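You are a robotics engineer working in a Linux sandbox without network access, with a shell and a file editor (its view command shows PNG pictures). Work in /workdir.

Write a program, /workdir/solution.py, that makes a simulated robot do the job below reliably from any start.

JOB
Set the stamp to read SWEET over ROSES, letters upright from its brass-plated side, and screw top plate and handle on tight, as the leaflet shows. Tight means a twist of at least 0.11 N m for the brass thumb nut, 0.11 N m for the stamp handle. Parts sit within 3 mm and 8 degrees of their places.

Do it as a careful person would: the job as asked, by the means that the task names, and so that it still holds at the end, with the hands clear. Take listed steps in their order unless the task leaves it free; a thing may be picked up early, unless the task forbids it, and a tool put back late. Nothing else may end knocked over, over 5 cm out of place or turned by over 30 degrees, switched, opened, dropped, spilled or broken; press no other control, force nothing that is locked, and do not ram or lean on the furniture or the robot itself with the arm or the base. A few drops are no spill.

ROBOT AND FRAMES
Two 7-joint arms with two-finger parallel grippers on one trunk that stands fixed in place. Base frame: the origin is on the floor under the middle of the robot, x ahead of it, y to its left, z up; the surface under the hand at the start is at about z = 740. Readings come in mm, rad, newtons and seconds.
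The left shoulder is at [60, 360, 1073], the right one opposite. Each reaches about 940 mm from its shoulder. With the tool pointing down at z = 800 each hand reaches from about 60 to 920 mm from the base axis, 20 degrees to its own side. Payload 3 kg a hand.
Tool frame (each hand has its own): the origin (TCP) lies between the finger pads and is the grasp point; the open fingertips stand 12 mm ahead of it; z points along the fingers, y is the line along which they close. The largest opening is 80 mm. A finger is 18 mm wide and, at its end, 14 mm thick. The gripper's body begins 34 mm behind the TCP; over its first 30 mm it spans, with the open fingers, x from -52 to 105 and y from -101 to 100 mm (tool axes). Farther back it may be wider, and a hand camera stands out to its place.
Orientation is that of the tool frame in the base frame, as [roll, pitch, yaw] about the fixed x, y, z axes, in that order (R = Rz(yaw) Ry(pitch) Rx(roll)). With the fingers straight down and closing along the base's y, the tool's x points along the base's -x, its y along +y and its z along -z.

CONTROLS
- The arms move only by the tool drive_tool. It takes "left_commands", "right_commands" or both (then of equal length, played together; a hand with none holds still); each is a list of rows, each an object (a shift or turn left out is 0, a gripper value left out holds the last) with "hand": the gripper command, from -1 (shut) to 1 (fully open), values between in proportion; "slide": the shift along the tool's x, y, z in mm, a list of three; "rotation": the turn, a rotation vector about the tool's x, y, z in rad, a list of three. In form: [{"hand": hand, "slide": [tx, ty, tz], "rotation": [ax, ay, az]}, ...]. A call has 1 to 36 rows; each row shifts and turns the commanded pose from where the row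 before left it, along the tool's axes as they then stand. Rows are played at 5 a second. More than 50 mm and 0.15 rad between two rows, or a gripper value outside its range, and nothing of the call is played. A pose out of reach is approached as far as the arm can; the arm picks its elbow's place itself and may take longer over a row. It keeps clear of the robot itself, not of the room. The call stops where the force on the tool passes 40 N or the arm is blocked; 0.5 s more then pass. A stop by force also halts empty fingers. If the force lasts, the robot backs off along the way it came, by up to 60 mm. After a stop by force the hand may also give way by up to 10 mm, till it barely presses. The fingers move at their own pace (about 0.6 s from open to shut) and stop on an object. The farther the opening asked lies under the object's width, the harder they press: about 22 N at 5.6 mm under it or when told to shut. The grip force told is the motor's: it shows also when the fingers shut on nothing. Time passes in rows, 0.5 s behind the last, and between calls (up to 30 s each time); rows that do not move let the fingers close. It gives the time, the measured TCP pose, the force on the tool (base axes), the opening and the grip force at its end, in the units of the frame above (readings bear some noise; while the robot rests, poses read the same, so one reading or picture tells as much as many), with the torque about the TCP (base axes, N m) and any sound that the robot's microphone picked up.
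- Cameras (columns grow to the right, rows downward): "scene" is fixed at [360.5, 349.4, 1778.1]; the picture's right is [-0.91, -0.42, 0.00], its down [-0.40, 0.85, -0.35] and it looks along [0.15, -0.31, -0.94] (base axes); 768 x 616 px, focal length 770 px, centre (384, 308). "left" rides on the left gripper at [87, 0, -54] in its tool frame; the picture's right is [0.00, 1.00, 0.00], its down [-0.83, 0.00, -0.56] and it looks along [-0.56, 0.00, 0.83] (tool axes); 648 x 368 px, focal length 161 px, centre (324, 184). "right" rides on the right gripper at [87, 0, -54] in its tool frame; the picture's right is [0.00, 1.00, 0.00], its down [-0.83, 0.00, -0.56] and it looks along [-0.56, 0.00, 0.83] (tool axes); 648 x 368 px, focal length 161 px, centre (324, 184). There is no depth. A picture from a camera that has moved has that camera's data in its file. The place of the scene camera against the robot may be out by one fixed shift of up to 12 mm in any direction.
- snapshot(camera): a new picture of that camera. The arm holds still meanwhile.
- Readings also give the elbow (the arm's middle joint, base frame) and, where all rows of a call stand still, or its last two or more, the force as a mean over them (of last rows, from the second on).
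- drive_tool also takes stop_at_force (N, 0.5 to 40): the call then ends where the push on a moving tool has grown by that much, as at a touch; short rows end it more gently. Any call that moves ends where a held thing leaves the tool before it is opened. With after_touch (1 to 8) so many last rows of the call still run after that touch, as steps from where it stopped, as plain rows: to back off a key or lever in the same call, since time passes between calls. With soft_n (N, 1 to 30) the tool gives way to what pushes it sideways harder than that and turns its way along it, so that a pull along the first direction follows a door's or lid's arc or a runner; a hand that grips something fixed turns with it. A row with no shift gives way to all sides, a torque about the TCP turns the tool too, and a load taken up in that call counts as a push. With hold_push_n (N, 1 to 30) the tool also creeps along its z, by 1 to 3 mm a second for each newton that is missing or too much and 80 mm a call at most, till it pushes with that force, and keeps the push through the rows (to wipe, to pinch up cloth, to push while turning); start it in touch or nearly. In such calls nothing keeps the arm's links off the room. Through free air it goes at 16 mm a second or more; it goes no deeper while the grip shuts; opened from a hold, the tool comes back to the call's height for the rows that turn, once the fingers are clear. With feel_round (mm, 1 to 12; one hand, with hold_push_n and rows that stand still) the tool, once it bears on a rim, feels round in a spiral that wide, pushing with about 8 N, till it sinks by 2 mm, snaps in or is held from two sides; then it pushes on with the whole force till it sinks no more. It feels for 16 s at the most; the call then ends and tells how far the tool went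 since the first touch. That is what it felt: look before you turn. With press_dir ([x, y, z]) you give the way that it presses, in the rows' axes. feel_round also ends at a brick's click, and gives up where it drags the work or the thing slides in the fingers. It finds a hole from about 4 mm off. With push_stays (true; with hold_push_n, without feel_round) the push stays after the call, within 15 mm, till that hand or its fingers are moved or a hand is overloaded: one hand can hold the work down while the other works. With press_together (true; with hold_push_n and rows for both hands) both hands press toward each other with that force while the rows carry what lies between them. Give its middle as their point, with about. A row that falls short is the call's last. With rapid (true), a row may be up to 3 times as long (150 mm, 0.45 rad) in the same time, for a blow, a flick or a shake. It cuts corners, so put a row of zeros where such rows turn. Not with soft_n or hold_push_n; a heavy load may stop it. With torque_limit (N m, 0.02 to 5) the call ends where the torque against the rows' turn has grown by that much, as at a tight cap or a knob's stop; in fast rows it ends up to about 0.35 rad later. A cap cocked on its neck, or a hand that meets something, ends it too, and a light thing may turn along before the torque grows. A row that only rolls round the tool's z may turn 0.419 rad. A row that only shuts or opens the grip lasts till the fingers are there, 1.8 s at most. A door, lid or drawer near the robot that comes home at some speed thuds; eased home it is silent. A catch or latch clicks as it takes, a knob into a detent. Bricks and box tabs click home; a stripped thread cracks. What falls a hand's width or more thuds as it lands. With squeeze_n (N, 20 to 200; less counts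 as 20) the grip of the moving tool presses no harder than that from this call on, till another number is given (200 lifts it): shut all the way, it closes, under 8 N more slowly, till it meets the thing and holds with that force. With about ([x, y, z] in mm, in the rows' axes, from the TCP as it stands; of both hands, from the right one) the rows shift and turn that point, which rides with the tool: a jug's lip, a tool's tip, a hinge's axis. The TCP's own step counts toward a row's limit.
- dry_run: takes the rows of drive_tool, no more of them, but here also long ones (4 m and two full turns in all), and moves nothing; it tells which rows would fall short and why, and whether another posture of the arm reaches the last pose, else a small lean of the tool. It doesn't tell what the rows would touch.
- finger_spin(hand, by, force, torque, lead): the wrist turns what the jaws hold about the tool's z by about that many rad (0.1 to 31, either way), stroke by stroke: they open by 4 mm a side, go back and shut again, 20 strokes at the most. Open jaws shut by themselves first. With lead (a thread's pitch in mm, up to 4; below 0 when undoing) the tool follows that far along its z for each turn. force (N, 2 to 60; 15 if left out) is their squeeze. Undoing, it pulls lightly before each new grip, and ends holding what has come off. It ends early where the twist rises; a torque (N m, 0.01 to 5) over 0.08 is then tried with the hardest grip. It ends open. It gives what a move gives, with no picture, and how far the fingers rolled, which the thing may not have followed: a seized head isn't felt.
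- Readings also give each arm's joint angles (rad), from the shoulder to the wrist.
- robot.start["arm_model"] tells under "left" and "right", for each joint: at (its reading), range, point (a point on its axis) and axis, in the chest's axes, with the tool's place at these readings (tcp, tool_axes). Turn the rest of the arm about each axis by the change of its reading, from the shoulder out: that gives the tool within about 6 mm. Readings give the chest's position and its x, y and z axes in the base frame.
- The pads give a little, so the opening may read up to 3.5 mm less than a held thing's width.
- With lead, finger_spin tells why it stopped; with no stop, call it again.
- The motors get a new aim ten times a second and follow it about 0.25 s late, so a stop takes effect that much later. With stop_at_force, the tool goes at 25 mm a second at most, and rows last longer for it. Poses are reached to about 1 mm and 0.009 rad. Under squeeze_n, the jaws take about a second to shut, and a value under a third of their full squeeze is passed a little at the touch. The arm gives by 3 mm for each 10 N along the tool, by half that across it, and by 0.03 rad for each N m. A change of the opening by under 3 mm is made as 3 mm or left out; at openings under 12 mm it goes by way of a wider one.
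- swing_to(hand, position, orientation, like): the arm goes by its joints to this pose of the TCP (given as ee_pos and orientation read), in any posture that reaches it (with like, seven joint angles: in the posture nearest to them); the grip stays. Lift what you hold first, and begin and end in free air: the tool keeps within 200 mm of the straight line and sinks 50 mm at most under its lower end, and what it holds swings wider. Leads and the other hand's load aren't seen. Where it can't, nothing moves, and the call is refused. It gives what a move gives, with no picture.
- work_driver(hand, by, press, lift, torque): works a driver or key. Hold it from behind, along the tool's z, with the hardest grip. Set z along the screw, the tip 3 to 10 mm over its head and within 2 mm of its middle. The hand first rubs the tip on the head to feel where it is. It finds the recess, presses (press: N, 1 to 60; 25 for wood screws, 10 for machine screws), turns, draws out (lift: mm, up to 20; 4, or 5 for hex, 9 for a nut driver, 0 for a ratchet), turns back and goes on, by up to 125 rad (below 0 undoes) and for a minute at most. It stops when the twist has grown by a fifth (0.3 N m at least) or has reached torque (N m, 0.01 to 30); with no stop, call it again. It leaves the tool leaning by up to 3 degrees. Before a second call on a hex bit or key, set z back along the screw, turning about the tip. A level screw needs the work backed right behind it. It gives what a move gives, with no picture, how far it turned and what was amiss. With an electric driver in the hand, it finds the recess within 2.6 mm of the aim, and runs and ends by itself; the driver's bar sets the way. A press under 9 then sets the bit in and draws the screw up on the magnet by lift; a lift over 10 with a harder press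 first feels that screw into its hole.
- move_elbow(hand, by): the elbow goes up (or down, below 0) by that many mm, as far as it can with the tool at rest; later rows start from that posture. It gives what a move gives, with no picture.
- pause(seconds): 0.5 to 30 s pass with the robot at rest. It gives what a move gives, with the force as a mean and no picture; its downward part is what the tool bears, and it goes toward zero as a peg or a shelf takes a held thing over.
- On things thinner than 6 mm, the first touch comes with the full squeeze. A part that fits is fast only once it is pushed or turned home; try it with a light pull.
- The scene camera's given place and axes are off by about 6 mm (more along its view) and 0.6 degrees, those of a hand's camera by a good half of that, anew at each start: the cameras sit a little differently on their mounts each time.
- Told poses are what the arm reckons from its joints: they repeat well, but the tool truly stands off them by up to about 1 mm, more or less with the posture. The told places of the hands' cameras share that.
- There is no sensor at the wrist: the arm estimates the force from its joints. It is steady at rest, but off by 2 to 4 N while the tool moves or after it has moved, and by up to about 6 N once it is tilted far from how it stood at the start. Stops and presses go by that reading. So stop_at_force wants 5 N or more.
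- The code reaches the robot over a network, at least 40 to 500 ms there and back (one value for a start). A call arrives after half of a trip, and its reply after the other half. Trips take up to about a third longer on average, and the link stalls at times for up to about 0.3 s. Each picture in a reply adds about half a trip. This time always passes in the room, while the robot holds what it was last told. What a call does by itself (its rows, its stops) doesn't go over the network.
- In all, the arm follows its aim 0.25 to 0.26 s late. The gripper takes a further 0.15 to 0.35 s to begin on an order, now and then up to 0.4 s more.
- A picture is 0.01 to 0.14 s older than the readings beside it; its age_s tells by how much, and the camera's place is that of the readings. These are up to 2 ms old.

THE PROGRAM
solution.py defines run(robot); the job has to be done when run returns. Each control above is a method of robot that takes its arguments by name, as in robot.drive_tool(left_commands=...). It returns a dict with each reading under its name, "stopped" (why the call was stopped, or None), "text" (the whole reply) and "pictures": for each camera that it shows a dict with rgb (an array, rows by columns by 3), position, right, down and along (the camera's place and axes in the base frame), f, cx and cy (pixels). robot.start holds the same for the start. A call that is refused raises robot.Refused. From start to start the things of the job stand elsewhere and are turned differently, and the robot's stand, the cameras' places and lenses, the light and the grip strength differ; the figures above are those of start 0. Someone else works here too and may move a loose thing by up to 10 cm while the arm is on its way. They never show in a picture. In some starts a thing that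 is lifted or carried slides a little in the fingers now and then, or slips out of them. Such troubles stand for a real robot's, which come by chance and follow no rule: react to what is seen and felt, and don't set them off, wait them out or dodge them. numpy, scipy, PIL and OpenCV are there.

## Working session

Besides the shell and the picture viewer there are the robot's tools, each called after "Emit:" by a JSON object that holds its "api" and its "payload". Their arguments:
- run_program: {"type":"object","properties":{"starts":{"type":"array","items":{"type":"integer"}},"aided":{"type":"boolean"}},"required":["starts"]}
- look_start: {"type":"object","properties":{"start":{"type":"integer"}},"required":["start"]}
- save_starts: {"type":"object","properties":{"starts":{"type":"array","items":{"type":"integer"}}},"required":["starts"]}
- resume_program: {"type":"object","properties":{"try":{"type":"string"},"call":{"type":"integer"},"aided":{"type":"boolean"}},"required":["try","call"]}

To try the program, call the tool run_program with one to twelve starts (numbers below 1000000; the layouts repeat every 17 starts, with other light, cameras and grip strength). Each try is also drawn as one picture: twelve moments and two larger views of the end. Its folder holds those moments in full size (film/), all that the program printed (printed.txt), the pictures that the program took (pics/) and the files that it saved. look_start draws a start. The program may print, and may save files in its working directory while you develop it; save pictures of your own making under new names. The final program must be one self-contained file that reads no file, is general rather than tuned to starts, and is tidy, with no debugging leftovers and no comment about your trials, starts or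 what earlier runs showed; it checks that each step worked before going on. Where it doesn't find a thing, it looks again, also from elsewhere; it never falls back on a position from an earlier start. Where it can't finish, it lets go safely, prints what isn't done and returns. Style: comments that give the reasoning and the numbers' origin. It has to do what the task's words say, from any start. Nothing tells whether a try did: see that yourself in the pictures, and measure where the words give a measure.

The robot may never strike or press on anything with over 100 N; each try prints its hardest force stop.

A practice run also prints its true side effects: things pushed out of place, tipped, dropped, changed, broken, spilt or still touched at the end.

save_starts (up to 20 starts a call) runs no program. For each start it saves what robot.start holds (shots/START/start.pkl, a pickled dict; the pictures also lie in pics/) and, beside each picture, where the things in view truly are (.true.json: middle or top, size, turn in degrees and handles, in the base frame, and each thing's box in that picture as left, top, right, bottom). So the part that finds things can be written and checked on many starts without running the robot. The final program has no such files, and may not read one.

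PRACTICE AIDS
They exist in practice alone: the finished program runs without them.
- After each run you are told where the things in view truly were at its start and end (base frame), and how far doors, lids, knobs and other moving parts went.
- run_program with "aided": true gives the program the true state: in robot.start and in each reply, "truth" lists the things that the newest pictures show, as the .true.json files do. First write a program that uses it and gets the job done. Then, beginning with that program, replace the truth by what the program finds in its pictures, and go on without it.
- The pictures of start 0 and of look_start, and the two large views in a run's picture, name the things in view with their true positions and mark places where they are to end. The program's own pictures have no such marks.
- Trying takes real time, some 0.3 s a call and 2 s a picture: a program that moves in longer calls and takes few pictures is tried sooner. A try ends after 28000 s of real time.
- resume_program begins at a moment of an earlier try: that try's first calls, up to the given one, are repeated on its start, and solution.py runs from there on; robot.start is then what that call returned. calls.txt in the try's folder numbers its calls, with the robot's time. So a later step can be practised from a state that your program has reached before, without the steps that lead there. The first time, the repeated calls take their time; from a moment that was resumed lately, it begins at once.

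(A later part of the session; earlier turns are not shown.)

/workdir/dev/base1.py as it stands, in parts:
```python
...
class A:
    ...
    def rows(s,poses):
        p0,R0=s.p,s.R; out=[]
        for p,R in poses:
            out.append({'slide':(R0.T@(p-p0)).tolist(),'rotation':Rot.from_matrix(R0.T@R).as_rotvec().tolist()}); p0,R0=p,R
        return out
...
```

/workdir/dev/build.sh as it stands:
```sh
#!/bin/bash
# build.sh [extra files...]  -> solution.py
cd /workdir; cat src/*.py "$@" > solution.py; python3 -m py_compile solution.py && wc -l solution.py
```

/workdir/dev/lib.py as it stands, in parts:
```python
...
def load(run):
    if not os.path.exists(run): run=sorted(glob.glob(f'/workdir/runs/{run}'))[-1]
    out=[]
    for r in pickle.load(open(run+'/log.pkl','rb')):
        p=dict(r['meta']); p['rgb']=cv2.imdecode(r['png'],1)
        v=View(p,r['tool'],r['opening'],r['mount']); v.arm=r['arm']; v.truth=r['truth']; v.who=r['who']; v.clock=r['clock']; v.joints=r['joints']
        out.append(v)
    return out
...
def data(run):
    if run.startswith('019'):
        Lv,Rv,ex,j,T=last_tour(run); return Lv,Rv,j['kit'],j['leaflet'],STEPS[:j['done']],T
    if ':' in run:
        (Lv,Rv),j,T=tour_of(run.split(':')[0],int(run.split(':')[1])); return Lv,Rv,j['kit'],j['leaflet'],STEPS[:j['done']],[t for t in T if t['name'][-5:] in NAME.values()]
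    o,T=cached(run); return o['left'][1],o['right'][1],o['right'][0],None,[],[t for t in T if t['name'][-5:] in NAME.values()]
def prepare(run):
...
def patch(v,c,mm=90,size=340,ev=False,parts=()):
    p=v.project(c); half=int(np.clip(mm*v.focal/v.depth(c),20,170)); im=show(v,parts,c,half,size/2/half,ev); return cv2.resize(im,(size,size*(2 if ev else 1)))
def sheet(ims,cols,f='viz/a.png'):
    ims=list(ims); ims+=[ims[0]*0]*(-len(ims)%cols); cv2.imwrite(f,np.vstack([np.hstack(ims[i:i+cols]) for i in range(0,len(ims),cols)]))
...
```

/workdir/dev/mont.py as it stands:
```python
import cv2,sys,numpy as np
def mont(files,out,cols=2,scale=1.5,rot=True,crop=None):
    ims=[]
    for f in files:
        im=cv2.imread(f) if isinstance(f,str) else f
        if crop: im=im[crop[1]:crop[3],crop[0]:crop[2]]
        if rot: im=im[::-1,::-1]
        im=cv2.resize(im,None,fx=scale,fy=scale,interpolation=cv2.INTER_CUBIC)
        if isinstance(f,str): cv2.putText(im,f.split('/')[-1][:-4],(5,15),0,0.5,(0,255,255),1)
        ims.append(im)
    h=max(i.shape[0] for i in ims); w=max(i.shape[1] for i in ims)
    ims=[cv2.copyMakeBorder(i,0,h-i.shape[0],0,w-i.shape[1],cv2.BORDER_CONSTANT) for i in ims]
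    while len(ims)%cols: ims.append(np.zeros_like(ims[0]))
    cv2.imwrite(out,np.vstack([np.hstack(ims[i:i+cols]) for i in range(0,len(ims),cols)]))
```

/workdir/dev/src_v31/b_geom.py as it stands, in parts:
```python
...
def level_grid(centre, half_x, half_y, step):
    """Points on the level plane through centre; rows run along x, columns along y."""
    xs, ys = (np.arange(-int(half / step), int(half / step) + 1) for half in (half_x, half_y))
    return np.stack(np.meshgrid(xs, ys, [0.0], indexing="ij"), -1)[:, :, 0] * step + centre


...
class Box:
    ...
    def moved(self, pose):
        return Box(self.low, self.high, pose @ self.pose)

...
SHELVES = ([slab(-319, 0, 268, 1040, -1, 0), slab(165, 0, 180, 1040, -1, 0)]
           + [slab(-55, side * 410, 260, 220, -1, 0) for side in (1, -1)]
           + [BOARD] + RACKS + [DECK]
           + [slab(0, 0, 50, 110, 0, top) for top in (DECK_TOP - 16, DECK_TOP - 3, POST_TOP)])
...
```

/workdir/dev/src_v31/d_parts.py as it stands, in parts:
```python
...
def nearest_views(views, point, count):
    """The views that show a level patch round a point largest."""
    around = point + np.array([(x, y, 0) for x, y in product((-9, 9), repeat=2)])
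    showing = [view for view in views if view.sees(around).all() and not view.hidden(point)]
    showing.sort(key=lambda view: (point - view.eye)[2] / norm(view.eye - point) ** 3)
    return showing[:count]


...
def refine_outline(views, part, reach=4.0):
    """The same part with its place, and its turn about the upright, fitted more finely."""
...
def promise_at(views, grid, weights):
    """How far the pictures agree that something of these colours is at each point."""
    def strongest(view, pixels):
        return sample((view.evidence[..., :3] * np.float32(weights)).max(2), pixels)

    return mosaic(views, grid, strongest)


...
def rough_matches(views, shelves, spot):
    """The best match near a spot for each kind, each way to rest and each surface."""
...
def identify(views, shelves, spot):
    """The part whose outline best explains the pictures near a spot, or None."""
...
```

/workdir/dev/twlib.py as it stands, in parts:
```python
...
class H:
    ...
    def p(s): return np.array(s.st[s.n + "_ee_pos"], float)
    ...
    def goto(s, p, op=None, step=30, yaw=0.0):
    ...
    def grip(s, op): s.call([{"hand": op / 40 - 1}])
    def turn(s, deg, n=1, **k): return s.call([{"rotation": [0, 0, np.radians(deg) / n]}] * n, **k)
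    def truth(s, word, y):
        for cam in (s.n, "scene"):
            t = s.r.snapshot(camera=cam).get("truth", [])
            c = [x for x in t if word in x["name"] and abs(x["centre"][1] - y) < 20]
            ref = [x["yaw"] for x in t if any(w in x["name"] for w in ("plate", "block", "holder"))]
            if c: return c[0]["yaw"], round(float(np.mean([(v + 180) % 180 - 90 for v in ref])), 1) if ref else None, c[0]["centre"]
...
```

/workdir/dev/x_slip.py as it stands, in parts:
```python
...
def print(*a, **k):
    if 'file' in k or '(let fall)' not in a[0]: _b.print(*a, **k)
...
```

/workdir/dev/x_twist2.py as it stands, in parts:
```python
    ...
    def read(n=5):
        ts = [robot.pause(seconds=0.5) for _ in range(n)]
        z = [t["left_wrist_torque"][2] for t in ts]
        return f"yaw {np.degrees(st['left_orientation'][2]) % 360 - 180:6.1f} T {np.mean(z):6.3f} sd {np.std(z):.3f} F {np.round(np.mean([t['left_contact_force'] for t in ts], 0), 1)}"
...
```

Emit:
{"api": "run_program", "payload": {"starts": [3012,3013,3014,3015,3016,3017,3018,3019], "aided": true}}

```text
start 3012: the program ran to its end; ended at 1432 s after 649 calls; force stops 0; side effects: none; picture: runs/049_start3012/film.png
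truly, at the start (base frame, mm): letter block middle [870.0, -162.0, 756.0], turned 180.0 degrees; letter block middle [702.0, 308.0, 765.0], turned -87.0 degrees; letter block middle [705.0, -240.0, 765.0], turned 117.0 degrees; letter block middle [551.0, 265.0, 765.0], turned 69.0 degrees; letter block middle [496.0, 220.0, 765.0], turned 149.0 degrees; letter block middle [520.0, -76.0, 765.0], turned -54.0 degrees; letter block middle [659.0, -231.0, 765.0], turned 46.0 degrees; letter block middle [772.0, 365.0, 749.0], turned 55.0 degrees; letter block middle [570.0, -190.0, 765.0], turned -94.0 degrees; letter block middle [409.0, -56.0, 756.0], turned -105.0 degrees; clear top plate middle [547.0, 40.0, 764.0], turned -90.0 degrees; brass thumb nut middle [745.0, 155.0, 756.0], turned -129.0 degrees; brass thumb nut middle [527.0, 320.0, 756.0], turned 119.0 degrees; stamp handle middle [493.0, -168.0, 763.0], turned 54.0 degrees; stamp holder middle [672.0, 40.0, 773.0], turned -90.0 degrees; stamp project board middle [617.0, 40.0, 748.0], turned -90.0 degrees
truly, at the end (base frame, mm): letter block middle [655.0, -3.0, 767.0], turned -91.0 degrees; letter block middle [688.0, 62.0, 767.0], turned -91.0 degrees; letter block middle [688.0, 19.0, 767.0], turned -90.0 degrees; letter block middle [654.0, 19.0, 767.0], turned -90.0 degrees; letter block middle [688.0, -3.0, 767.0], turned -90.0 degrees; letter block middle [655.0, 85.0, 767.0], turned -90.0 degrees; letter block middle [655.0, 63.0, 767.0], turned -91.0 degrees; letter block middle [655.0, 41.0, 767.0], turned -91.0 degrees; letter block middle [688.0, 40.0, 767.0], turned -91.0 degrees; letter block middle [688.0, 84.0, 767.0], turned -91.0 degrees; clear top plate middle [671.0, 41.0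, 790.0], turned -91.0 degrees; brass thumb nut middle [672.0, 107.0, 796.0], turned 152.0 degrees; brass thumb nut middle [671.0, -27.0, 796.0], turned 50.0 degrees; stamp handle middle [671.0, 41.0, 810.0], turned 44.0 degrees; floral cloth middle [744.0, -475.0, 766.0], its own corners [[788.0, -519.0, 740.0], [697.0, -613.0, 758.0], [612.0, -395.0, 740.0], [759.0, -293.0, 740.0]], 29% lying open; blue t-shirt middle [489.0, -919.0, 742.0], its own corners (two of the hem, then the upper outer ends) [[234.0, -791.0, 742.0], [286.0, -1120.0, 742.0], [641.0, -1150.0, 743.0], [562.0, -652.0, 743.0]], the middle of its top edge [689.0, -887.0, 742.0], 100% lying open
At the right thumb nut: the thumb nut is not where it was.
The stamp is set and screwed tight.

start 3013: the program ran to its end; ended at 1784 s after 870 calls; force stops 0; side effects: none; picture: runs/049_start3013/film.png
truly, at the start (base frame, mm): letter block middle [516.0, -241.0, 765.0], turned 89.0 degrees; letter block middle [834.0, 207.0, 756.0], turned -112.0 degrees; letter block middle [684.0, -346.0, 765.0], turned 79.0 degrees; letter block middle [577.0, 149.0, 765.0], turned -42.0 degrees; letter block middle [538.0, 204.0, 765.0], turned 108.0 degrees; letter block middle [396.0, -240.0, 756.0], turned -62.0 degrees; letter block middle [720.0, -170.0, 765.0], turned -143.0 degrees; letter block middle [494.0, 120.0, 765.0], turned -96.0 degrees; letter block middle [499.0, -169.0, 765.0], turned -77.0 degrees; letter block middle [584.0, 50.0, 765.0], turned 0.0 degrees; clear top plate middle [547.0, -60.0, 764.0], turned -90.0 degrees; brass thumb nut middle [771.0, 295.0, 747.0], turned 13.0 degrees; brass thumb nut middle [734.0, 85.0, 756.0], turned 24.0 degrees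; stamp handle middle [736.0, -338.0, 763.0], turned -78.0 degrees; stamp project board middle [617.0, -60.0, 748.0], turned -90.0 degrees; stamp holder middle [672.0, -60.0, 773.0], turned -90.0 degrees
truly, at the end (base frame, mm): letter block middle [656.0, -105.0, 767.0], turned -90.0 degrees; letter block middle [690.0, -38.0, 767.0], turned -89.0 degrees; letter block middle [656.0, -83.0, 767.0], turned -90.0 degrees; letter block middle [690.0, -60.0, 767.0], turned -90.0 degrees; letter block middle [690.0, -104.0, 767.0], turned -89.0 degrees; letter block middle [655.0, -16.0, 767.0], turned -89.0 degrees; letter block middle [656.0, -39.0, 767.0], turned -90.0 degrees; letter block middle [689.0, -16.0, 767.0], turned -89.0 degrees; letter block middle [690.0, -82.0, 767.0], turned -90.0 degrees; letter block middle [656.0, -61.0, 767.0], turned -90.0 degrees; clear top plate middle [673.0, -61.0, 790.0], turned -89.0 degrees; brass thumb nut middle [673.0, -128.0, 796.0], turned -33.0 degrees; brass thumb nut middle [672.0, 6.0, 796.0], turned -52.0 degrees; stamp handle middle [672.0, -61.0, 810.0], turned -96.0 degrees; floral cloth middle [744.0, -575.0, 766.0], its own corners [[787.0, -620.0, 740.0], [697.0, -714.0, 758.0], [612.0, -495.0, 740.0], [759.0, -393.0, 740.0]], 29% lying open
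At the right thumb nut: its part was not found.
At the right thumb nut: its part was not found.
At the right thumb nut: its part was not found.
At the handle: the handle is not where it was.
The stamp is set and screwed tight.

start 3014: the program ran to its end; ended at 1336 s after 547 calls; force stops 0; side effects: none; picture: runs/049_start3014/film.png
truly, at the start (base frame, mm): letter block middle [418.0, -122.0, 756.0], turned -66.0 degrees; letter block middle [623.0, 94.0, 765.0], turned 129.0 degrees; letter block middle [469.0, -246.0, 749.0], turned 30.0 degrees; letter block middle [579.0, 202.0, 765.0], turned -144.0 degrees; letter block middle [877.0, 241.0, 756.0], turned 53.0 degrees; letter block middle [730.0, 137.0, 765.0], turned -137.0 degrees; letter block middle [845.0, -283.0, 756.0], turned 148.0 degrees; letter block middle [711.0, 334.0, 756.0], turned 22.0 degrees; letter block middle [540.0, -276.0, 765.0], turned -53.0 degrees; letter block middle [721.0, -165.0, 765.0], turned 84.0 degrees; clear top plate middle [547.0, -10.0, 764.0], turned -90.0 degrees; brass thumb nut middle [780.0, 236.0, 747.0], turned -31.0 degrees; brass thumb nut middle [518.0, 164.0, 756.0], turned -22.0 degrees; stamp handle middle [541.0, -227.0, 763.0], turned 14.0 degrees; stamp holder middle [672.0, -10.0, 773.0], turned -90.0 degrees; stamp project board middle [617.0, -10.0, 748.0], turned -90.0 degrees
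truly, at the end (base frame, mm): letter block middle [689.0, 33.0, 767.0], turned -91.0 degrees; letter block middle [689.0, 11.0, 767.0], turned -91.0 degrees; letter block middle [654.0, -32.0, 767.0], turned -91.0 degrees; letter block middle [689.0, -11.0, 767.0], turned -90.0 degrees; letter block middle [688.0, -54.0, 767.0], turned -91.0 degrees; letter block middle [655.0, 34.0, 767.0], turned -91.0 degrees; letter block middle [655.0, 12.0, 767.0], turned -91.0 degrees; letter block middle [655.0, -11.0, 767.0], turned -91.0 degrees; letter block middle [688.0, -33.0, 767.0], turned -91.0 degrees; letter block middle [654.0, -54.0, 767.0], turned -91.0 degrees; clear top plate middle [672.0, -11.0, 790.0], turned -90.0 degrees; brass thumb nut middle [672.0, 57.0, 796.0], turned -107.0 degrees; brass thumb nut middle [671.0, -77.0, 796.0], turned -69.0 degrees; stamp handle middle [672.0, -11.0, 810.0], turned 14.0 degrees; floral cloth middle [744.0, -525.0, 766.0], its own corners [[787.0, -570.0, 740.0], [697.0, -664.0, 758.0], [612.0, -445.0, 740.0], [759.0, -343.0, 740.0]], 29% lying open
The stamp is set and screwed tight.

start 3015: the program ran to its end; ended at 1710 s after 667 calls; force stops 0; side effects: none; picture: runs/049_start3015/film.png
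truly, at the start (base frame, mm): letter block middle [591.0, -89.0, 765.0], turned 97.0 degrees; letter block middle [682.0, 375.0, 765.0], turned -45.0 degrees; letter block middle [839.0, 56.0, 765.0], turned 4.0 degrees; letter block middle [723.0, 411.0, 765.0], turned -119.0 degrees; letter block middle [730.0, 503.0, 756.0], turned -87.0 degrees; letter block middle [836.0, -11.0, 765.0], turned 4.0 degrees; letter block middle [544.0, 38.0, 756.0], turned -28.0 degrees; letter block middle [662.0, 243.0, 765.0], turned 63.0 degrees; letter block middle [840.0, -130.0, 765.0], turned -151.0 degrees; letter block middle [546.0, 301.0, 749.0], turned -170.0 degrees; clear top plate middle [647.0, 140.0, 764.0], turned -90.0 degrees; brass thumb nut middle [621.0, 421.0, 756.0], turned 126.0 degrees; brass thumb nut middle [684.0, 316.0, 756.0], turned 149.0 degrees; stamp handle middle [665.0, 24.0, 763.0], turned 93.0 degrees; stamp project board middle [717.0, 140.0, 748.0], turned -90.0 degrees; stamp holder middle [772.0, 140.0, 773.0], turned -90.0 degrees
truly, at the end (base frame, mm): letter block middle [788.0, 182.0, 767.0], turned -91.0 degrees; letter block middle [788.0, 160.0, 767.0], turned -90.0 degrees; letter block middle [787.0, 115.0, 767.0], turned -90.0 degrees; letter block middle [787.0, 137.0, 767.0], turned -91.0 degrees; letter block middle [787.0, 94.0, 767.0], turned -90.0 degrees; letter block middle [754.0, 182.0, 767.0], turned -91.0 degrees; letter block middle [754.0, 160.0, 767.0], turned -91.0 degrees; letter block middle [754.0, 138.0, 767.0], turned -91.0 degrees; letter block middle [753.0, 116.0, 767.0], turned -91.0 degrees; letter block middle [753.0, 94.0, 767.0], turned -91.0 degrees; clear top plate middle [771.0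, 138.0, 790.0], turned -91.0 degrees; brass thumb nut middle [770.0, 71.0, 796.0], turned 85.0 degrees; brass thumb nut middle [772.0, 205.0, 796.0], turned 81.0 degrees; stamp handle middle [771.0, 138.0, 810.0], turned 46.0 degrees; blue t-shirt middle [588.0, -819.0, 742.0], its own corners (two of the hem, then the upper outer ends) [[333.0, -691.0, 742.0], [385.0, -1020.0, 742.0], [741.0, -1050.0, 743.0], [662.0, -552.0, 743.0]], the middle of its top edge [788.0, -787.0, 742.0], 100% lying open; floral cloth middle [844.0, -375.0, 766.0], its own corners [[887.0, -420.0, 740.0], [797.0, -514.0, 758.0], [712.0, -295.0, 740.0], [859.0, -193.0, 740.0]], 29% lying open
At the handle: the handle has slid in the fingers.
The stamp is set and screwed tight.

start 3016: the program ran to its end; ended at 1305 s after 526 calls; force stops 0; side effects: none; picture: runs/049_start3016/film.png
truly, at the start (base frame, mm): letter block middle [785.0, -294.0, 765.0], turned 148.0 degrees; letter block middle [790.0, 283.0, 765.0], turned -169.0 degrees; letter block middle [562.0, -148.0, 765.0], turned 131.0 degrees; letter block middle [544.0, 49.0, 765.0], turned -173.0 degrees; letter block middle [598.0, 272.0, 765.0], turned 81.0 degrees; letter block middle [778.0, -208.0, 765.0], turned -115.0 degrees; letter block middle [486.0, -125.0, 756.0], turned -26.0 degrees; letter block middle [789.0, -106.0, 765.0], turned -31.0 degrees; letter block middle [707.0, -305.0, 765.0], turned -17.0 degrees; letter block middle [640.0, 225.0, 765.0], turned 68.0 degrees; clear top plate middle [597.0, -10.0, 764.0], turned -90.0 degrees; brass thumb nut middle [579.0, 214.0, 756.0], turned -122.0 degrees; brass thumb nut middle [687.0, 319.0, 747.0], turned 84.0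 degrees; stamp handle middle [504.0, -231.0, 753.0], turned -125.0 degrees; stamp project board middle [667.0, -10.0, 748.0], turned -90.0 degrees; stamp holder middle [722.0, -10.0, 773.0], turned -90.0 degrees
truly, at the end (base frame, mm): letter block middle [704.0, -10.0, 767.0], turned -89.0 degrees; letter block middle [738.0, 12.0, 767.0], turned -89.0 degrees; letter block middle [704.0, -32.0, 767.0], turned -89.0 degrees; letter block middle [738.0, -10.0, 767.0], turned -89.0 degrees; letter block middle [739.0, -53.0, 767.0], turned -90.0 degrees; letter block middle [704.0, 34.0, 767.0], turned -89.0 degrees; letter block middle [704.0, 12.0, 767.0], turned -90.0 degrees; letter block middle [705.0, -54.0, 767.0], turned -89.0 degrees; letter block middle [738.0, -32.0, 767.0], turned -89.0 degrees; letter block middle [738.0, 34.0, 767.0], turned -89.0 degrees; clear top plate middle [721.0, -10.0, 790.0], turned -90.0 degrees; brass thumb nut middle [722.0, -77.0, 796.0], turned -173.0 degrees; brass thumb nut middle [721.0, 57.0, 796.0], turned 79.0 degrees; stamp handle middle [721.0, -10.0, 810.0], turned -105.0 degrees; floral cloth middle [794.0, -525.0, 766.0], its own corners [[838.0, -569.0, 740.0], [747.0, -663.0, 758.0], [662.0, -445.0, 740.0], [809.0, -343.0, 740.0]], 29% lying open
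The stamp is set and screwed tight.

start 3017: the program ran to its end; ended at 1557 s after 624 calls; force stops 0; side effects: none; picture: runs/049_start3017/film.png
truly, at the start (base frame, mm): letter block middle [548.0, -262.0, 765.0], turned -40.0 degrees; letter block middle [585.0, 107.0, 765.0], turned 149.0 degrees; letter block middle [783.0, -300.0, 765.0], turned 150.0 degrees; letter block middle [647.0, 353.0, 756.0], turned -162.0 degrees; letter block middle [556.0, 258.0, 765.0], turned -168.0 degrees; letter block middle [817.0, -198.0, 756.0], turned 28.0 degrees; letter block middle [779.0, -125.0, 765.0], turned -108.0 degrees; letter block middle [602.0, 204.0, 765.0], turned 171.0 degrees; letter block middle [698.0, -296.0, 765.0], turned 107.0 degrees; letter block middle [593.0, 241.0, 765.0], turned 124.0 degrees; clear top plate middle [597.0, -10.0, 764.0], turned -90.0 degrees; brass thumb nut middle [787.0, 165.0, 756.0], turned 114.0 degrees; brass thumb nut middle [539.0, -128.0, 756.0], turned 57.0 degrees; stamp handle middle [496.0, 117.0, 753.0], turned -171.0 degrees; stamp project board middle [667.0, -10.0, 748.0], turned -90.0 degrees; stamp holder middle [722.0, -10.0, 773.0], turned -90.0 degrees
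truly, at the end (base frame, mm): letter block middle [706.0, -9.0, 767.0], turned -89.0 degrees; letter block middle [739.0, 13.0, 767.0], turned -91.0 degrees; letter block middle [739.0, -9.0, 767.0], turned -90.0 degrees; letter block middle [705.0, -32.0, 767.0], turned -90.0 degrees; letter block middle [740.0, -53.0, 767.0], turned -89.0 degrees; letter block middle [705.0, 35.0, 767.0], turned -90.0 degrees; letter block middle [705.0, 13.0, 767.0], turned -90.0 degrees; letter block middle [739.0, 35.0, 767.0], turned -91.0 degrees; letter block middle [740.0, -31.0, 767.0], turned -89.0 degrees; letter block middle [706.0, -53.0, 767.0], turned -89.0 degrees; clear top plate middle [723.0, -9.0, 790.0], turned -90.0 degrees; brass thumb nut middle [723.0, -76.0, 796.0], turned -2.0 degrees; brass thumb nut middle [722.0, 58.0, 796.0], turned 63.0 degrees; stamp handle middle [723.0, -9.0, 810.0], turned -165.0 degrees; floral cloth middle [794.0, -525.0, 766.0], its own corners [[837.0, -570.0, 740.0], [747.0, -664.0, 758.0], [662.0, -445.0, 740.0], [809.0, -343.0, 740.0]], 29% lying open
At letter 3 of ROSES: the block is not where it was.
The stamp is set and screwed tight.

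start 3018: the program ran to its end; ended at 1940 s after 900 calls; force stops 0; side effects: none; picture: runs/049_start3018/film.png
truly, at the start (base frame, mm): letter block middle [908.0, -245.0, 756.0], turned 20.0 degrees; letter block middle [609.0, 335.0, 749.0], turned 150.0 degrees; letter block middle [776.0, -301.0, 765.0], turned -33.0 degrees; letter block middle [632.0, 187.0, 765.0], turned 74.0 degrees; letter block middle [778.0, 264.0, 765.0], turned -24.0 degrees; letter block middle [502.0, -230.0, 756.0], turned 25.0 degrees; letter block middle [640.0, -128.0, 765.0], turned -116.0 degrees; letter block middle [744.0, -117.0, 765.0], turned 0.0 degrees; letter block middle [783.0, -86.0, 765.0], turned 99.0 degrees; letter block middle [694.0, 259.0, 765.0], turned -172.0 degrees; clear top plate middle [622.0, 20.0, 762.0], turned 89.0 degrees; brass thumb nut middle [635.0, 270.0, 756.0], turned -175.0 degrees; brass thumb nut middle [787.0, 102.0, 756.0], turned 47.0 degrees; stamp handle middle [579.0, -240.0, 763.0], turned -159.0 degrees; stamp holder middle [722.0, -10.0, 773.0], turned -90.0 degrees; stamp project board middle [667.0, -10.0, 748.0], turned -90.0 degrees
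truly, at the end (base frame, mm): letter block middle [706.0, -54.0, 767.0], turned -90.0 degrees; letter block middle [740.0, 12.0, 767.0], turned -90.0 degrees; letter block middle [706.0, -32.0, 767.0], turned -90.0 degrees; letter block middle [740.0, -10.0, 767.0], turned -90.0 degrees; letter block middle [740.0, -54.0, 767.0], turned -90.0 degrees; letter block middle [706.0, 34.0, 767.0], turned -90.0 degrees; letter block middle [706.0, 12.0, 767.0], turned -90.0 degrees; letter block middle [706.0, -10.0, 767.0], turned -90.0 degrees; letter block middle [740.0, -32.0, 767.0], turned -90.0 degrees; letter block middle [740.0, 34.0, 767.0], turned -90.0 degrees; clear top plate middle [722.0, -10.0, 790.0], turned 90.0 degrees; brass thumb nut middle [722.0, 57.0, 796.0], turned 176.0 degrees; brass thumb nut middle [722.0, -77.0, 796.0], turned 124.0 degrees; stamp handle middle [722.0, -10.0, 810.0], turned 145.0 degrees; floral cloth middle [794.0, -525.0, 766.0], its own corners [[837.0, -570.0, 740.0], [747.0, -664.0, 758.0], [662.0, -445.0, 740.0], [809.0, -343.0, 740.0]], 29% lying open
At letter 1 of SWEET: the block slipped out of the fingers.
At letter 3 of SWEET: the block slipped out of the fingers.
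At the right thumb nut: the thumb nut has slid in the fingers.
The stamp is set and screwed tight.

start 3019: the program ran to its end; ended at 1572 s after 597 calls; force stops 0; side effects: none; picture: runs/049_start3019/film.png
truly, at the start (base frame, mm): letter block middle [741.0, -239.0, 765.0], turned 40.0 degrees; letter block middle [653.0, 209.0, 765.0], turned -13.0 degrees; letter block middle [467.0, -203.0, 749.0], turned 34.0 degrees; letter block middle [555.0, 202.0, 765.0], turned -68.0 degrees; letter block middle [709.0, 301.0, 756.0], turned 174.0 degrees; letter block middle [459.0, -296.0, 749.0], turned 157.0 degrees; letter block middle [599.0, -151.0, 765.0], turned -1.0 degrees; letter block middle [506.0, 109.0, 765.0], turned 166.0 degrees; letter block middle [597.0, -196.0, 765.0], turned 54.0 degrees; letter block middle [619.0, 44.0, 765.0], turned -107.0 degrees; clear top plate middle [547.0, -60.0, 764.0], turned -90.0 degrees; brass thumb nut middle [609.0, 225.0, 756.0], turned -107.0 degrees; brass thumb nut middle [450.0, -135.0, 747.0], turned 99.0 degrees; stamp handle middle [408.0, 71.0, 753.0], turned -7.0 degrees; stamp leaflet middle [870.0, -2.0, 873.0], turned -90.0 degrees; stamp holder middle [672.0, -60.0, 773.0], turned -90.0 degrees
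truly, at the end (base frame, mm): letter block middle [656.0, -104.0, 767.0], turned -89.0 degrees; letter block middle [688.0, -38.0, 767.0], turned -89.0 degrees; letter block middle [656.0, -82.0, 767.0], turned -89.0 degrees; letter block middle [689.0, -60.0, 767.0], turned -89.0 degrees; letter block middle [690.0, -103.0, 767.0], turned -89.0 degrees; letter block middle [654.0, -16.0, 767.0], turned -89.0 degrees; letter block middle [655.0, -38.0, 767.0], turned -90.0 degrees; letter block middle [688.0, -16.0, 767.0], turned -90.0 degrees; letter block middle [689.0, -81.0, 767.0], turned -89.0 degrees; letter block middle [655.0, -60.0, 767.0], turned -89.0 degrees; clear top plate middle [672.0, -59.0, 790.0], turned -89.0 degrees; brass thumb nut middle [672.0, 7.0, 796.0], turned -126.0 degrees; brass thumb nut middle [673.0, -127.0, 796.0], turned 167.0 degrees; stamp handle middle [672.0, -59.0, 810.0], turned -54.0 degrees; floral cloth middle [744.0, -575.0, 766.0], its own corners [[787.0, -620.0, 740.0], [697.0, -714.0, 758.0], [612.0, -495.0, 740.0], [759.0, -393.0, 740.0]], 29% lying open
The stamp is set and screwed tight.
```

```bash
cd /workdir; for r in runs/049_*; do echo $r; grep "SNUG\|MISHAP" $r/trace.txt | cut -c1-260; done
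```

```text
runs/049_start3012
[429  822.4] SNUG left 162.1 -> 152.1 gain 10.0 [(33.9, 0.0, -60.0, [0.0, 0.0, 2.0]), (17.0, 42.3, -60.0, [1.0, 0.0, 2.0]), (16.6, 42.0, -105.0, [3.0, 2.0, 1.0]), (33.6, 0.0, -106.0, [1.0, 2.0, -0.0])]
[437  829.6] !!! MISHAP in confirm the thumb nut is not where it was
[585 1231.9] SNUG left 60.9 -> 50.1 gain 10.8 [(33.9, 0.0, -44.0, [-0.0, 1.0, -1.0]), (16.6, 41.7, -44.0, [-1.0, 0.0, -1.0]), (17.0, 41.8, -90.0, [-2.0, 1.0, -0.0]), (33.9, 0.1, -90.0, [-0.0, 1.0, 0.0])]
runs/049_start3013
[422  793.2] SNUG left -48.8 -> -53.1 gain 4.3 [(34.0, 0.0, -60.0, [-1.0, -2.0, 1.0]), (17.0, 30.5, -60.0, [-1.0, -2.0, 1.0]), (17.0, 29.5, -106.0, [-2.0, -2.0, -0.0]), (34.0, 0.0, -106.0, [-1.0, -2.0, -0.0])]
[422  793.2] !!! MISHAP in choose its part was not found
[497  881.3] !!! MISHAP in choose its part was not found
[571 1002.6] !!! MISHAP in choose its part was not found
[723 1435.3] SNUG left -26.3 -> -33.3 gain 7.0 [(34.0, 0.2, -44.0, [-1.0, -2.0, 1.0]), (16.7, 29.3, -45.0, [-1.0, -3.0, 1.0]), (17.0, 30.2, -90.0, [-3.0, -2.0, 1.0]), (34.0, 0.1, -90.0, [-2.0, -2.0, 1.0])]
[742 1477.4] !!! MISHAP in confirm the handle is not where it was
runs/049_start3014
[420  841.9] SNUG left -99.8 -> -106.8 gain 7.0 [(34.0, 0.0, -60.0, [1.0, 1.0, 5.0]), (17.2, 34.1, -60.0, [0.0, 1.0, 4.0]), (17.2, 33.7, -105.0, [1.0, 0.0, 1.0]), (34.3, 0.1, -106.0, [1.0, 0.0, 1.0])]
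[484 1125.7] SNUG right -62.7 -> -68.3 gain 5.6 [(34.0, 0.0, 106.0, [0.0, -1.0, 2.0]), (16.8, 33.2, 106.0, [0.0, -1.0, 2.0]), (17.2, 34.0, 60.0, [-1.0, -1.0, -0.0]), (34.0, 0.0, 60.0, [-2.0, -2.0, 0.0])]
runs/049_start3015
[444 1012.3] SNUG left 82.7 -> 81.0 gain 1.7 [(34.1, 0.0, -14.0, [-1.0, 2.0, 1.0]), (17.2, 25.1, -14.0, [-1.0, 3.0, 1.0]), (17.2, 24.8, -60.0, [-0.0, 1.0, 1.0]), (34.2, 0.0, -60.0, [-1.0, -0.0, 1.0])]
[507 1310.3] SNUG left 87.5 -> 85.8 gain 1.7 [(34.1, 0.0, -60.0, [-1.0, 1.0, 1.0]), (17.0, 24.6, -60.0, [-1.0, 1.0, 1.0]), (17.0, 24.5, -106.0, [-1.0, 1.0, 1.0]), (34.1, 0.0, -106.0, [-1.0, 2.0, 1.0])]
[538 1372.5] !!! MISHAP in do the handle has slid in the fingers
runs/049_start3016
[396  818.1] SNUG left 87.0 -> 78.2 gain 8.8 [(33.9, 0.0, -60.0, [-0.0, -1.0, 1.0]), (16.8, 38.7, -60.0, [-1.0, -0.0, 1.0]), (17.1, 38.8, -105.0, [1.0, 2.0, -0.0]), (34.2, 0.2, -106.0, [0.0, 1.0, -0.0])]
[460 1088.0] SNUG right -159.2 -> -173.2 gain 14.0 [(33.9, 0.0, 106.0, [-2.0, -0.0, -1.0]), (17.1, 38.9, 106.0, [-1.0, 0.0, -1.0]), (16.8, 39.2, 61.0, [-1.0, -1.0, 1.0]), (33.9, 0.1, 60.0, [-0.0, -1.0, 1.0])]
runs/049_start3017
[249  457.1] !!! MISHAP in confirm the block is not where it was
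[488 1056.4] SNUG left 76.7 -> 62.7 gain 14.0 [(34.0, 0.0, -60.0, [-2.0, -1.0, 1.0]), (17.0, 40.1, -60.0, [-2.0, -0.0, 1.0]), (16.6, 39.9, -105.0, [-3.0, -2.0, 2.0]), (33.7, 0.1, -106.0, [-3.0, -0.0, 2.0])]
[561 1346.5] SNUG left 13.5 -> -2.2 gain 15.7 [(34.0, 0.0, -44.0, [-2.0, -0.0, 1.0]), (16.6, 40.5, -44.0, [-4.0, -1.0, 1.0]), (17.0, 39.6, -90.0, [-4.0, -4.0, 1.0]), (34.0, 0.0, -90.0, [-3.0, -3.0, 0.0])]
runs/049_start3018
[ 68  128.5] !!! MISHAP in cross the block slipped out of the fingers
[213  362.1] !!! MISHAP in cross the block slipped out of the fingers
[621 1169.6] SNUG left 177.2 -> 176.2 gain 1.0 [(34.0, 0.0, -60.0, [1.0, -1.0, 3.0]), (17.0, 29.0, -60.0, [1.0, -0.0, 3.0]), (16.9, 29.1, -106.0, [-0.0, -0.0, 1.0]), (33.8, 0.0, -106.0, [0.0, -0.0, 1.0])]
[641 1197.0] !!! MISHAP in do the thumb nut has slid in the fingers
[838 1727.8] SNUG right 126.0 -> 124.1 gain 1.9 [(34.0, 0.0, 106.0, [-2.0, -1.0, 0.0]), (16.6, 29.2, 106.0, [-1.0, -1.0, 0.0]), (16.7, 29.3, 60.0, [-3.0, -2.0, 1.0]), (33.7, 0.1, 60.0, [-2.0, -2.0, 1.0])]
runs/049_start3019
[434  938.0] SNUG left -117.1 -> -127.2 gain 10.1 [(33.9, 0.0, -60.0, [-2.0, 0.0, 2.0]), (16.8, 44.9, -60.0, [-3.0, 1.0, 2.0]), (16.4, 45.2, -105.0, [-1.0, -1.0, 2.0]), (34.3, 0.1, -106.0, [-1.0, -1.0, 2.0])]
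[534 1340.0] SNUG left 177.5 -> 166.3 gain 11.2 [(33.9, 0.0, -44.0, [-1.0, 1.0, 3.0]), (17.1, 45.3, -45.0, [-1.0, 0.0, 3.0]), (16.4, 44.8, -90.0, [-4.0, -2.0, 1.0]), (33.6, 0.1, -91.0, [-2.0, -1.0, 0.0])]
```

```bash
cd /workdir && grep -h -i "crack\|sound\|heard" runs/049_*/trace.txt | cut -c1-200 | sed 's/^\[[^]]*\]//' | cut -c1-110 | sort | uniq -c | sort -rn | head -5; tail -1 runs/049_start3015/calls.txt; grep "survey" runs/049_start3013/trace.txt | cut -c1-330; cat > dev/x_twD.py <<'EOF'
def run(robot):
    st = dict(robot.start); a = H(robot, "left", st); P = np.array([771.7, 205.0, 804.7]); data = []
    a.goto((a.p[0], a.p[1], 900), 34); a.goto(P + (0, 0, 80)); a.goto(P + (0, 0, 80)); a.goto(P, step=8)
    def ang():
        y, ref, _ = a.truth("nut", 205); return round(y - (ref or 0), 1)
    A = ang(); print("start", A)
    for cycle in range(18):
        a.goto(P, 34, yaw=-50); a.grip(0); a.turn(-55, 22)
        now = ang() - A
        if now < 46: a.turn(now - 47, 12)
        a.grip(34); a.goto(P, yaw=10); a.grip(0)
        t = ang() - A; y0 = a.yaw; rows = []
        for k in range(int((t + 14) / 2)):
            a.turn(2); rows.append((t + a.yaw - y0, a.T, st["left_width"]))
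        e = ang() - A; data.append((t, e, rows))
        print(cycle, round(t, 1), round(e, 1), end=" | ")
        a.grip(34)
    pickle.dump(data, open("tw.pkl", "wb"))
    for k in range(5):
        a.goto(P, 34, yaw=10 + 7 * k); a.grip(0); a.turn(46, 23); a.grip(34); print("again", round(ang() - A, 1), end=" | ")
EOF
cat dev/twlib.py dev/x_twD.py > solution.py
```

```text
667 1709.8 s drive_tool
[ 61   84.1] survey [672.77 -60.24 740.  ] ['handl~1.6[ 736 -338]', 'thumb[735  85]', 'top p[548 -60]', 'E[ 500 -169]', 'S[585  49]', 'E[ 685 -346]', 'E[578 149]', 'O[ 721 -170]', 'T[539 204]', 'R[ 397 -241]', 'S[ 517 -241]', 'S[495 120]', 'block[834 207]'] [array([-1.16,  0.44,  1.61]), array([ 1.15, -0.24, -4.72])]
[497  881.3] survey [672.69 -60.1  740.  ] ['handl~1.6[ 736 -338]'] [array([-1.06,  0.14,  1.31]), array([ 1.15, -0.48, -4.91])]
[571 1002.6] survey [672.8  -60.12 740.  ] ['handl~1.6[ 737 -338]'] [array([-1.13,  0.1 ,  1.48]), array([ 1.39, -0.63, -5.09])]
[651 1134.0] survey [672.9 -60.1 740. ] ['handl~1.6[ 736 -338]', 'thumb[771 295]'] [array([-1.31,  0.13,  1.25]), array([ 1.26, -0.51, -4.7 ])]
[819 1574.2] survey [673.03 -61.21 740.  ] ['handl[ 356 -252]'] [array([-1.34,  0.16,  1.42]), array([ 1.33, -0.34, -4.92])]
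```

Emit:
{"api": "resume_program", "payload": {"try": "049_start3015", "call": 667, "aided": true}}

```text
start 3015: the program ran to its end; ended at 2653 s after 769 calls; force stops 0; side effects: none; picture: runs/050_start3015/film.png
truly, at the start (base frame, mm): letter block middle [591.0, -89.0, 765.0], turned 97.0 degrees; letter block middle [682.0, 375.0, 765.0], turned -45.0 degrees; letter block middle [839.0, 56.0, 765.0], turned 4.0 degrees; letter block middle [723.0, 411.0, 765.0], turned -119.0 degrees; letter block middle [730.0, 503.0, 756.0], turned -87.0 degrees; letter block middle [836.0, -11.0, 765.0], turned 4.0 degrees; letter block middle [544.0, 38.0, 756.0], turned -28.0 degrees; letter block middle [662.0, 243.0, 765.0], turned 63.0 degrees; letter block middle [840.0, -130.0, 765.0], turned -151.0 degrees; letter block middle [546.0, 301.0, 749.0], turned -170.0 degrees; clear top plate middle [647.0, 140.0, 764.0], turned -90.0 degrees; brass thumb nut middle [621.0, 421.0, 756.0], turned 126.0 degrees; brass thumb nut middle [684.0, 316.0, 756.0], turned 149.0 degrees; stamp handle middle [665.0, 24.0, 763.0], turned 93.0 degrees; stamp project board middle [717.0, 140.0, 748.0], turned -90.0 degrees; stamp holder middle [772.0, 140.0, 773.0], turned -90.0 degrees
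truly, at the end (base frame, mm): letter block middle [789.0, 182.0, 767.0], turned -90.0 degrees; letter block middle [789.0, 160.0, 767.0], turned -91.0 degrees; letter block middle [788.0, 116.0, 767.0], turned -91.0 degrees; letter block middle [788.0, 138.0, 767.0], turned -91.0 degrees; letter block middle [788.0, 94.0, 767.0], turned -90.0 degrees; letter block middle [755.0, 183.0, 767.0], turned -91.0 degrees; letter block middle [755.0, 161.0, 767.0], turned -91.0 degrees; letter block middle [754.0, 138.0, 767.0], turned -91.0 degrees; letter block middle [754.0, 116.0, 767.0], turned -91.0 degrees; letter block middle [754.0, 94.0, 767.0], turned -90.0 degrees; clear top plate middle [771.0, 138.0, 790.0], turned -91.0 degrees; brass thumb nut middle [770.0, 71.0, 796.0], turned 86.0 degrees; brass thumb nut middle [772.0, 205.0, 796.0], turned 76.0 degrees; stamp handle middle [771.0, 138.0, 810.0], turned 46.0 degrees; stamp holder middle [771.0, 138.0, 773.0], turned -91.0 degrees; stamp project board middle [716.0, 138.0, 748.0], turned -90.0 degrees
start 81.8
0 46.3 1.1 | 1 47.3 2.2 | 2 47.3 2.2 | 3 47.3 1.2 | 4 47.1 2.1 | 5 48.2 2.0 | 6 46.3 0.9 | 7 46.3 0.9 | 8 47.0 1.7 | 9 47.0 2.0 | 10 47.3 1.0 | 11 47.0 1.6 | 12 47.0 2.0 | 13 47.0 2.0 | 14 47.1 1.9 | 15 47.2 2.1 | 16 46.2 2.1 | 17 47.3 1.2 | again -0.8 | again -2.0 | again -3.2 | again -4.0 | again -5.0 |
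```

```bash
cd /workdir && dev/build.sh && python3 - <<'EOF'
import pickle,glob,numpy as np
d=pickle.load(open(sorted(glob.glob('runs/*/tw.pkl'))[-1],'rb'))
A=np.vstack([r for _,_,r in d])
for a in range(48,-16,-4):
    m=(A[:,0]<=a)&(A[:,0]>a-4)
    if m.any(): print(a-2, m.sum(), round(A[m,1].mean(),3), round(A[m,1].std(),3), round(A[m,2].mean(),2))
EOF
cat dev/lib.py | head -70
```

```text
2290 solution.py
46 19 -0.152 0.09 16.86
42 36 -0.162 0.087 16.86
38 36 -0.146 0.089 16.86
34 36 -0.15 0.086 16.86
30 36 -0.15 0.104 16.86
26 36 -0.155 0.111 16.86
22 35 -0.135 0.096 16.85
18 37 -0.108 0.092 16.86
14 36 -0.09 0.093 16.86
10 36 -0.054 0.102 16.86
6 36 -0.066 0.12 16.86
2 36 -0.011 0.114 16.89
-2 36 -0.004 0.08 17.02
-6 36 -0.013 0.103 17.2
-10 36 -0.069 0.1 17.2
-14 18 -0.08 0.079 17.2
import sys,pickle,time,os,glob,json
SRC=[f for f in sorted(glob.glob(os.environ.get('SRC','/workdir/src')+'/*.py'))]
exec(''.join(open(f).read() for f in SRC))
sys.path.insert(0,'/workdir/dev')
from mont import mont
np.set_printoptions(suppress=True,precision=2,linewidth=170)
def load(run):
    if not os.path.exists(run): run=sorted(glob.glob(f'/workdir/runs/{run}'))[-1]
    out=[]
    for r in pickle.load(open(run+'/log.pkl','rb')):
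        p=dict(r['meta']); p['rgb']=cv2.imdecode(r['png'],1)
        v=View(p,r['tool'],r['opening'],r['mount']); v.arm=r['arm']; v.truth=r['truth']; v.who=r['who']; v.clock=r['clock']; v.joints=r['joints']
        out.append(v)
    return out
def bgr(v): return np.ascontiguousarray(v.rgb[...,::-1])
def survey(run):
    V=load(run); out={}
    kit=find_kit(V[:2])
    for a in('left','right'):
        W=[v for v in V[2:] if v.arm==a]; S=W[:10]
        m,k,sh=calibrate(S,at_height(kit,TABLE_Z))
        for v in W: v.set_mount(m); v.kit=k; v.mount=m
        out[a]=(k,S,W[10:])
    T=[]
    for v in V:
        for t in v.truth or []:
            if not any(t['name']==o['name'] and np.linalg.norm(np.subtract(t['centre'],o['centre']))<4 for o in T): T.append(t)
    return out,T
def cached(run):
    f='/workdir/dev/cache_'+run+'.pkl'
    if not os.path.exists(f):
        o,T=survey(run); pickle.dump({a:(k,S[0].mount) for a,(k,S,C) in o.items()},open(f,'wb'))
    c=pickle.load(open(f,'rb')); V=load(run); out={}
    for a,(k,m) in c.items():
        W=[v for v in V[2:] if v.arm==a]
        for v in W: v.set_mount(m); v.kit=k; v.mount=m
        out[a]=(k,W[:10],W[10:])
    T=[]
    for v in V:
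        for t in v.truth or []:
            if not any(t['name']==o['name'] and np.linalg.norm(np.subtract(t['centre'],o['centre']))<4 for o in T): T.append(t)
    return out,T
def labelled(run):
    """truth at start with letters, from the longest listing"""
    V=load(run); best=None; T=[]
    import re
    s=int(run.split('start')[-1])%17
    from lay import truth
    lists=[json.load(open(f))['things'] for f in glob.glob(f'/workdir/shots/{s}/pics/*.true.json')]+[v.truth for v in V if v.truth]
    L=max(lists,key=lambda l:sum(t['name']=='letter block' for t in l))
    B=[t for t in L if t['name']=='letter block']; assert len(B)==10
    return [(np.array(t['centre']),l) for t,l in zip(B,'SWEETROSES')]
def show(v,parts,c,half=30,sc=6,ev=True):
    p=v.project(c); x0,y0=int(p[0])-half,int(p[1])-half
    im=window(v.rgb,np.array([x0,y0]),(2*half,2*half)).astype(float); im=np.clip(im*230/max(np.percentile(im,99),1),0,255).astype(np.uint8)
    im=cv2.resize(im[...,::-1],None,fx=sc,fy=sc,interpolation=cv2.INTER_CUBIC)
    out=[im]
    if ev:
        e=window(v.evidence[...,:3],np.array([x0,y0]),(2*half,2*half)); out.append(cv2.resize((e*127+127).astype(np.uint8),None,fx=sc,fy=sc,interpolation=cv2.INTER_NEAREST))
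    for im in out:
      for part in parts:
        for pts,_ in part.kind.pieces:
            q=(v.project(carry(part.pose,pts))-(x0,y0)+.5)*sc-.5
            cv2.polylines(im,[cv2.convexHull(q.astype(np.int32))],True,(255,255,0),1)
    return np.vstack(out)
def tour_of(run,lo):
    V=load(run); out=[]
    hi=lo
    while hi<len(V) and 'tour' in V[hi].who and (hi==lo or not(V[hi].arm=='left' and V[hi-1].arm=='right')): hi+=1
    J=pickle.load(open(glob.glob(f'/workdir/runs/{run}')[0]+'/jobs.pkl','rb')); L=pickle.load(open(glob.glob(f'/workdir/runs/{run}')[0]+'/log.pkl','rb'))
```

```bash
cd /workdir && sed -n 70,140p dev/lib.py
```

```text
    J=pickle.load(open(glob.glob(f'/workdir/runs/{run}')[0]+'/jobs.pkl','rb')); L=pickle.load(open(glob.glob(f'/workdir/runs/{run}')[0]+'/log.pkl','rb'))
    ks=[k for k in J if k>=L[hi-1]['call']]; j=J[min(ks) if ks else max(J)]
    for a,m in zip(('left','right'),j['mounts']):
        W=[v for v in V[lo:hi] if v.arm==a]
        for v in W: v.set_mount(m)
        out.append(W)
    j['leaflet']=[Box(*b) for b in j['leaflet']]
    T=[]
    for v in V[lo:hi]:
        for t in v.truth or []:
            if 'tilt' in t and not any(t['name']==o['name'] and np.linalg.norm(np.subtract(t['centre'],o['centre']))<4 for o in T): T.append(t)
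    return out,j,T
def last_tour(run):
    V=load(run); lo=max(i for i,v in enumerate(V) if 'tour' in v.who and v.arm=='left' and not('tour' in V[i-1].who and V[i-1].arm=='left'))
    (Lv,Rv),j,T=tour_of(run,lo); ex=V[lo+20:]
    for v in ex:
        v.set_mount(j['mounts'][v.arm=='right'])
        for t in v.truth or []:
            if 'tilt' in t and not any(t['name']==o['name'] and np.linalg.norm(np.subtract(t['centre'],o['centre']))<4 for o in T): T.append(t)
    return Lv,Rv,ex,j,[t for t in T if not t['name'].startswith(('stamp pro','stamp hol','stamp lea','floral'))]
NAME={'block':'block','thumb nut':'b nut','handle':'andle','top plate':'plate'}
def data(run):
    if run.startswith('019'):
        Lv,Rv,ex,j,T=last_tour(run); return Lv,Rv,j['kit'],j['leaflet'],STEPS[:j['done']],T
    if ':' in run:
        (Lv,Rv),j,T=tour_of(run.split(':')[0],int(run.split(':')[1])); return Lv,Rv,j['kit'],j['leaflet'],STEPS[:j['done']],[t for t in T if t['name'][-5:] in NAME.values()]
    o,T=cached(run); return o['left'][1],o['right'][1],o['right'][0],None,[],[t for t in T if t['name'][-5:] in NAME.values()]
def prepare(run):
    Lv,Rv,kit,lf,done,T=data(run); VV=Lv+Rv
    for W in (Lv,Rv):
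        m,k,sh=calibrate(W,kit)
        for v in W: v.correct(kit@inv(k))
    if lf is None: lf,_=find_surroundings(VV,kit)
    fitted=[Part(s.kind,kit@s.seat) for s in done]
    for v in VV: weigh_colours(v,kit,[b for p in fitted for b in p.boxes()],lf)
    return VV,kit,fitted,T
KINDS={k.name:k for k in (LETTER,NUT,HANDLE,PLATE)}
def mkview(r,mount):
    p=dict(r['meta']); p['rgb']=cv2.imdecode(r['png'],1)
    v=View(p,r['tool'],r['opening'],mount); v.arm=r['arm']; v.truth=r['truth']; v.who=r['who']; v.call=r['call']; return v
def case(name):
    """tour views (prepared), later close views, kit, fitted parts, leaflet, truth, job"""
    L,ex,j=pickle.load(open(f'/workdir/dev/cases/{name}.pkl','rb')); kit=j['kit']; lf=[Box(*b) for b in j['leaflet']]
    VV,X=([mkview(r,j['mounts'][r['arm']=='right']) for r in l] for l in (L,ex))
    for a in('left','right'):
        W=[v for v in VV if v.arm==a]; m,k,sh=calibrate(W,kit)
        for v in W: v.correct(kit@inv(k))
    fitted=[Part(s.kind,kit@j['holder']@s.seat) for s in STEPS[:j['done']]]; T=[]
    for v in VV+X: weigh_colours(v,kit,[b for p in fitted for b in p.boxes()],lf)
    for v in VV:
        for t in v.truth or []:
            if 'tilt' in t and t['name'][-5:] in NAME.values() and not any(t['name']==o['name'] and np.linalg.norm(np.subtract(t['centre'],o['centre']))<4 for o in T): T.append(t)
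    return VV,X,kit,fitted,lf,T,j
def patch(v,c,mm=90,size=340,ev=False,parts=()):
    p=v.project(c); half=int(np.clip(mm*v.focal/v.depth(c),20,170)); im=show(v,parts,c,half,size/2/half,ev); return cv2.resize(im,(size,size*(2 if ev else 1)))
def sheet(ims,cols,f='viz/a.png'):
    ims=list(ims); ims+=[ims[0]*0]*(-len(ims)%cols); cv2.imwrite(f,np.vstack([np.hstack(ims[i:i+cols]) for i in range(0,len(ims),cols)]))
def pic(run,name,opening=80,mount=np.zeros(6)):
    """a view from a clean run's saved picture; the tool is derived from the camera"""
    m=json.load(open(f'/workdir/runs/{run}/pics/{name}.json')); m['rgb']=cv2.imread(f'/workdir/runs/{run}/pics/{name}.png')[...,::-1].copy()
    cam=make_pose(m['position'],np.array([m[k] for k in('right','down','along')]).T); a=unit(np.array([-.56,0,.83])); r=np.array([0,1.,0])
    v=View(m,cam@inv(make_pose(CAMERA,np.c_[r,np.cross(a,r),a])),opening,mount); v.arm=name.split('_')[1]; v.name=name; return v
def pics(run,lo,hi): return [os.path.basename(f)[:-4] for f in sorted(glob.glob(f'/workdir/runs/{run}/pics/*t.png')) if lo<=int(os.path.basename(f).split('_')[0])<=hi]
def rebuild(run,lo,hi,kit,done):
    VV=[pic(run,n) for n in pics(run,lo,hi)]; M={}; K={}
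    for a in('left','right'):
        W=[v for v in VV if v.arm==a]; M[a],K[a],sh=calibrate(W,kit)
    kit=shifted(K['left'],(K['right']-K['left'])[:3,3]/2)
    for v in VV: v.correct(kit@inv(K[v.arm]))
    lf,heaps=find_surroundings(VV,kit); fitted=[Part(s.kind,kit@s.seat) for s in STEPS[:done]]
    for v in VV: weigh_colours(v,kit,[b for p in fitted for b in p.boxes()],lf)
```

```bash
cd /workdir && export OMP_NUM_THREADS=1 OPENBLAS_NUM_THREADS=1 && cat > dev/t25.py <<'EOF'
exec(open('dev/lib.py').read())
run='049_start3013'; V=load(run)
los=[i for i,v in enumerate(V) if 'tour' in v.who and v.arm=='left' and not('tour' in V[i-1].who and V[i-1].arm=='left')]
print(los); spot=np.array([771,295,747.]); ims=[]
for lo in los[:2]:
    VV,kit,fitted,T=prepare(f'{run}:{lo}')
    if lo==los[0]: fitted=[]
    near=nearest_views(VV,spot,6); shelves=[s.moved(kit) for s in SHELVES]
    print('promise',promise_at(VV,spot[None,None]+level_grid((0,0,1),6,6,3),(1,1,3)).round(2))
    for p,t in sorted(rough_matches(near[:5],shelves,spot),key=second,reverse=True)[:4]:
        q,t2=refine_outline(near[:5],p); print(p.kind.name,round(p.tilt,1),q.middle,round(q.score,2),round(t2))
    print(identify(VV,shelves,spot))
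    ims+=[patch(v,spot,40,220,True) for v in near]
sheet(ims,6)
EOF
python3 dev/t25.py
```

```text
[2, 59, 93, 127, 167]
promise [[ 0.9   0.9   0.83  0.63 -0.5 ]
 [ 0.92  0.75  0.62  0.89  0.75]
 [ 0.91  0.8   0.62  0.78  0.81]
 [ 0.86  0.87  0.91  0.86  0.85]
 [ 0.29  0.82  0.87  0.89  0.83]]
thumb nut 0.0 [771.2  293.81 747.  ] 0.3 178
block 1.6 [779.55 299.9  749.5 ] -0.1 -332
block 0.0 [771.5  294.61 756.  ] -0.18 -723
block 3.1 [775.35 296.89 756.  ] -0.26 -1261
None
promise [[ 0.76  0.88  0.81  0.73 -0.16]
 [ 0.92  0.8   0.53  0.85  0.74]
 [ 0.91  0.8   0.56  0.73  0.89]
 [ 0.88  0.91  0.83  0.8   0.88]
 [ 0.19  0.86  0.85  0.91  0.78]]
thumb nut 0.0 [771.58 295.06 747.  ] 0.29 144
block 0.0 [770.67 294.88 756.  ] -0.15 -528
block 1.6 [780.74 298.44 749.5 ] -0.12 -363
block 3.1 [765.5  292.35 756.  ] -0.3 -1326
None
```

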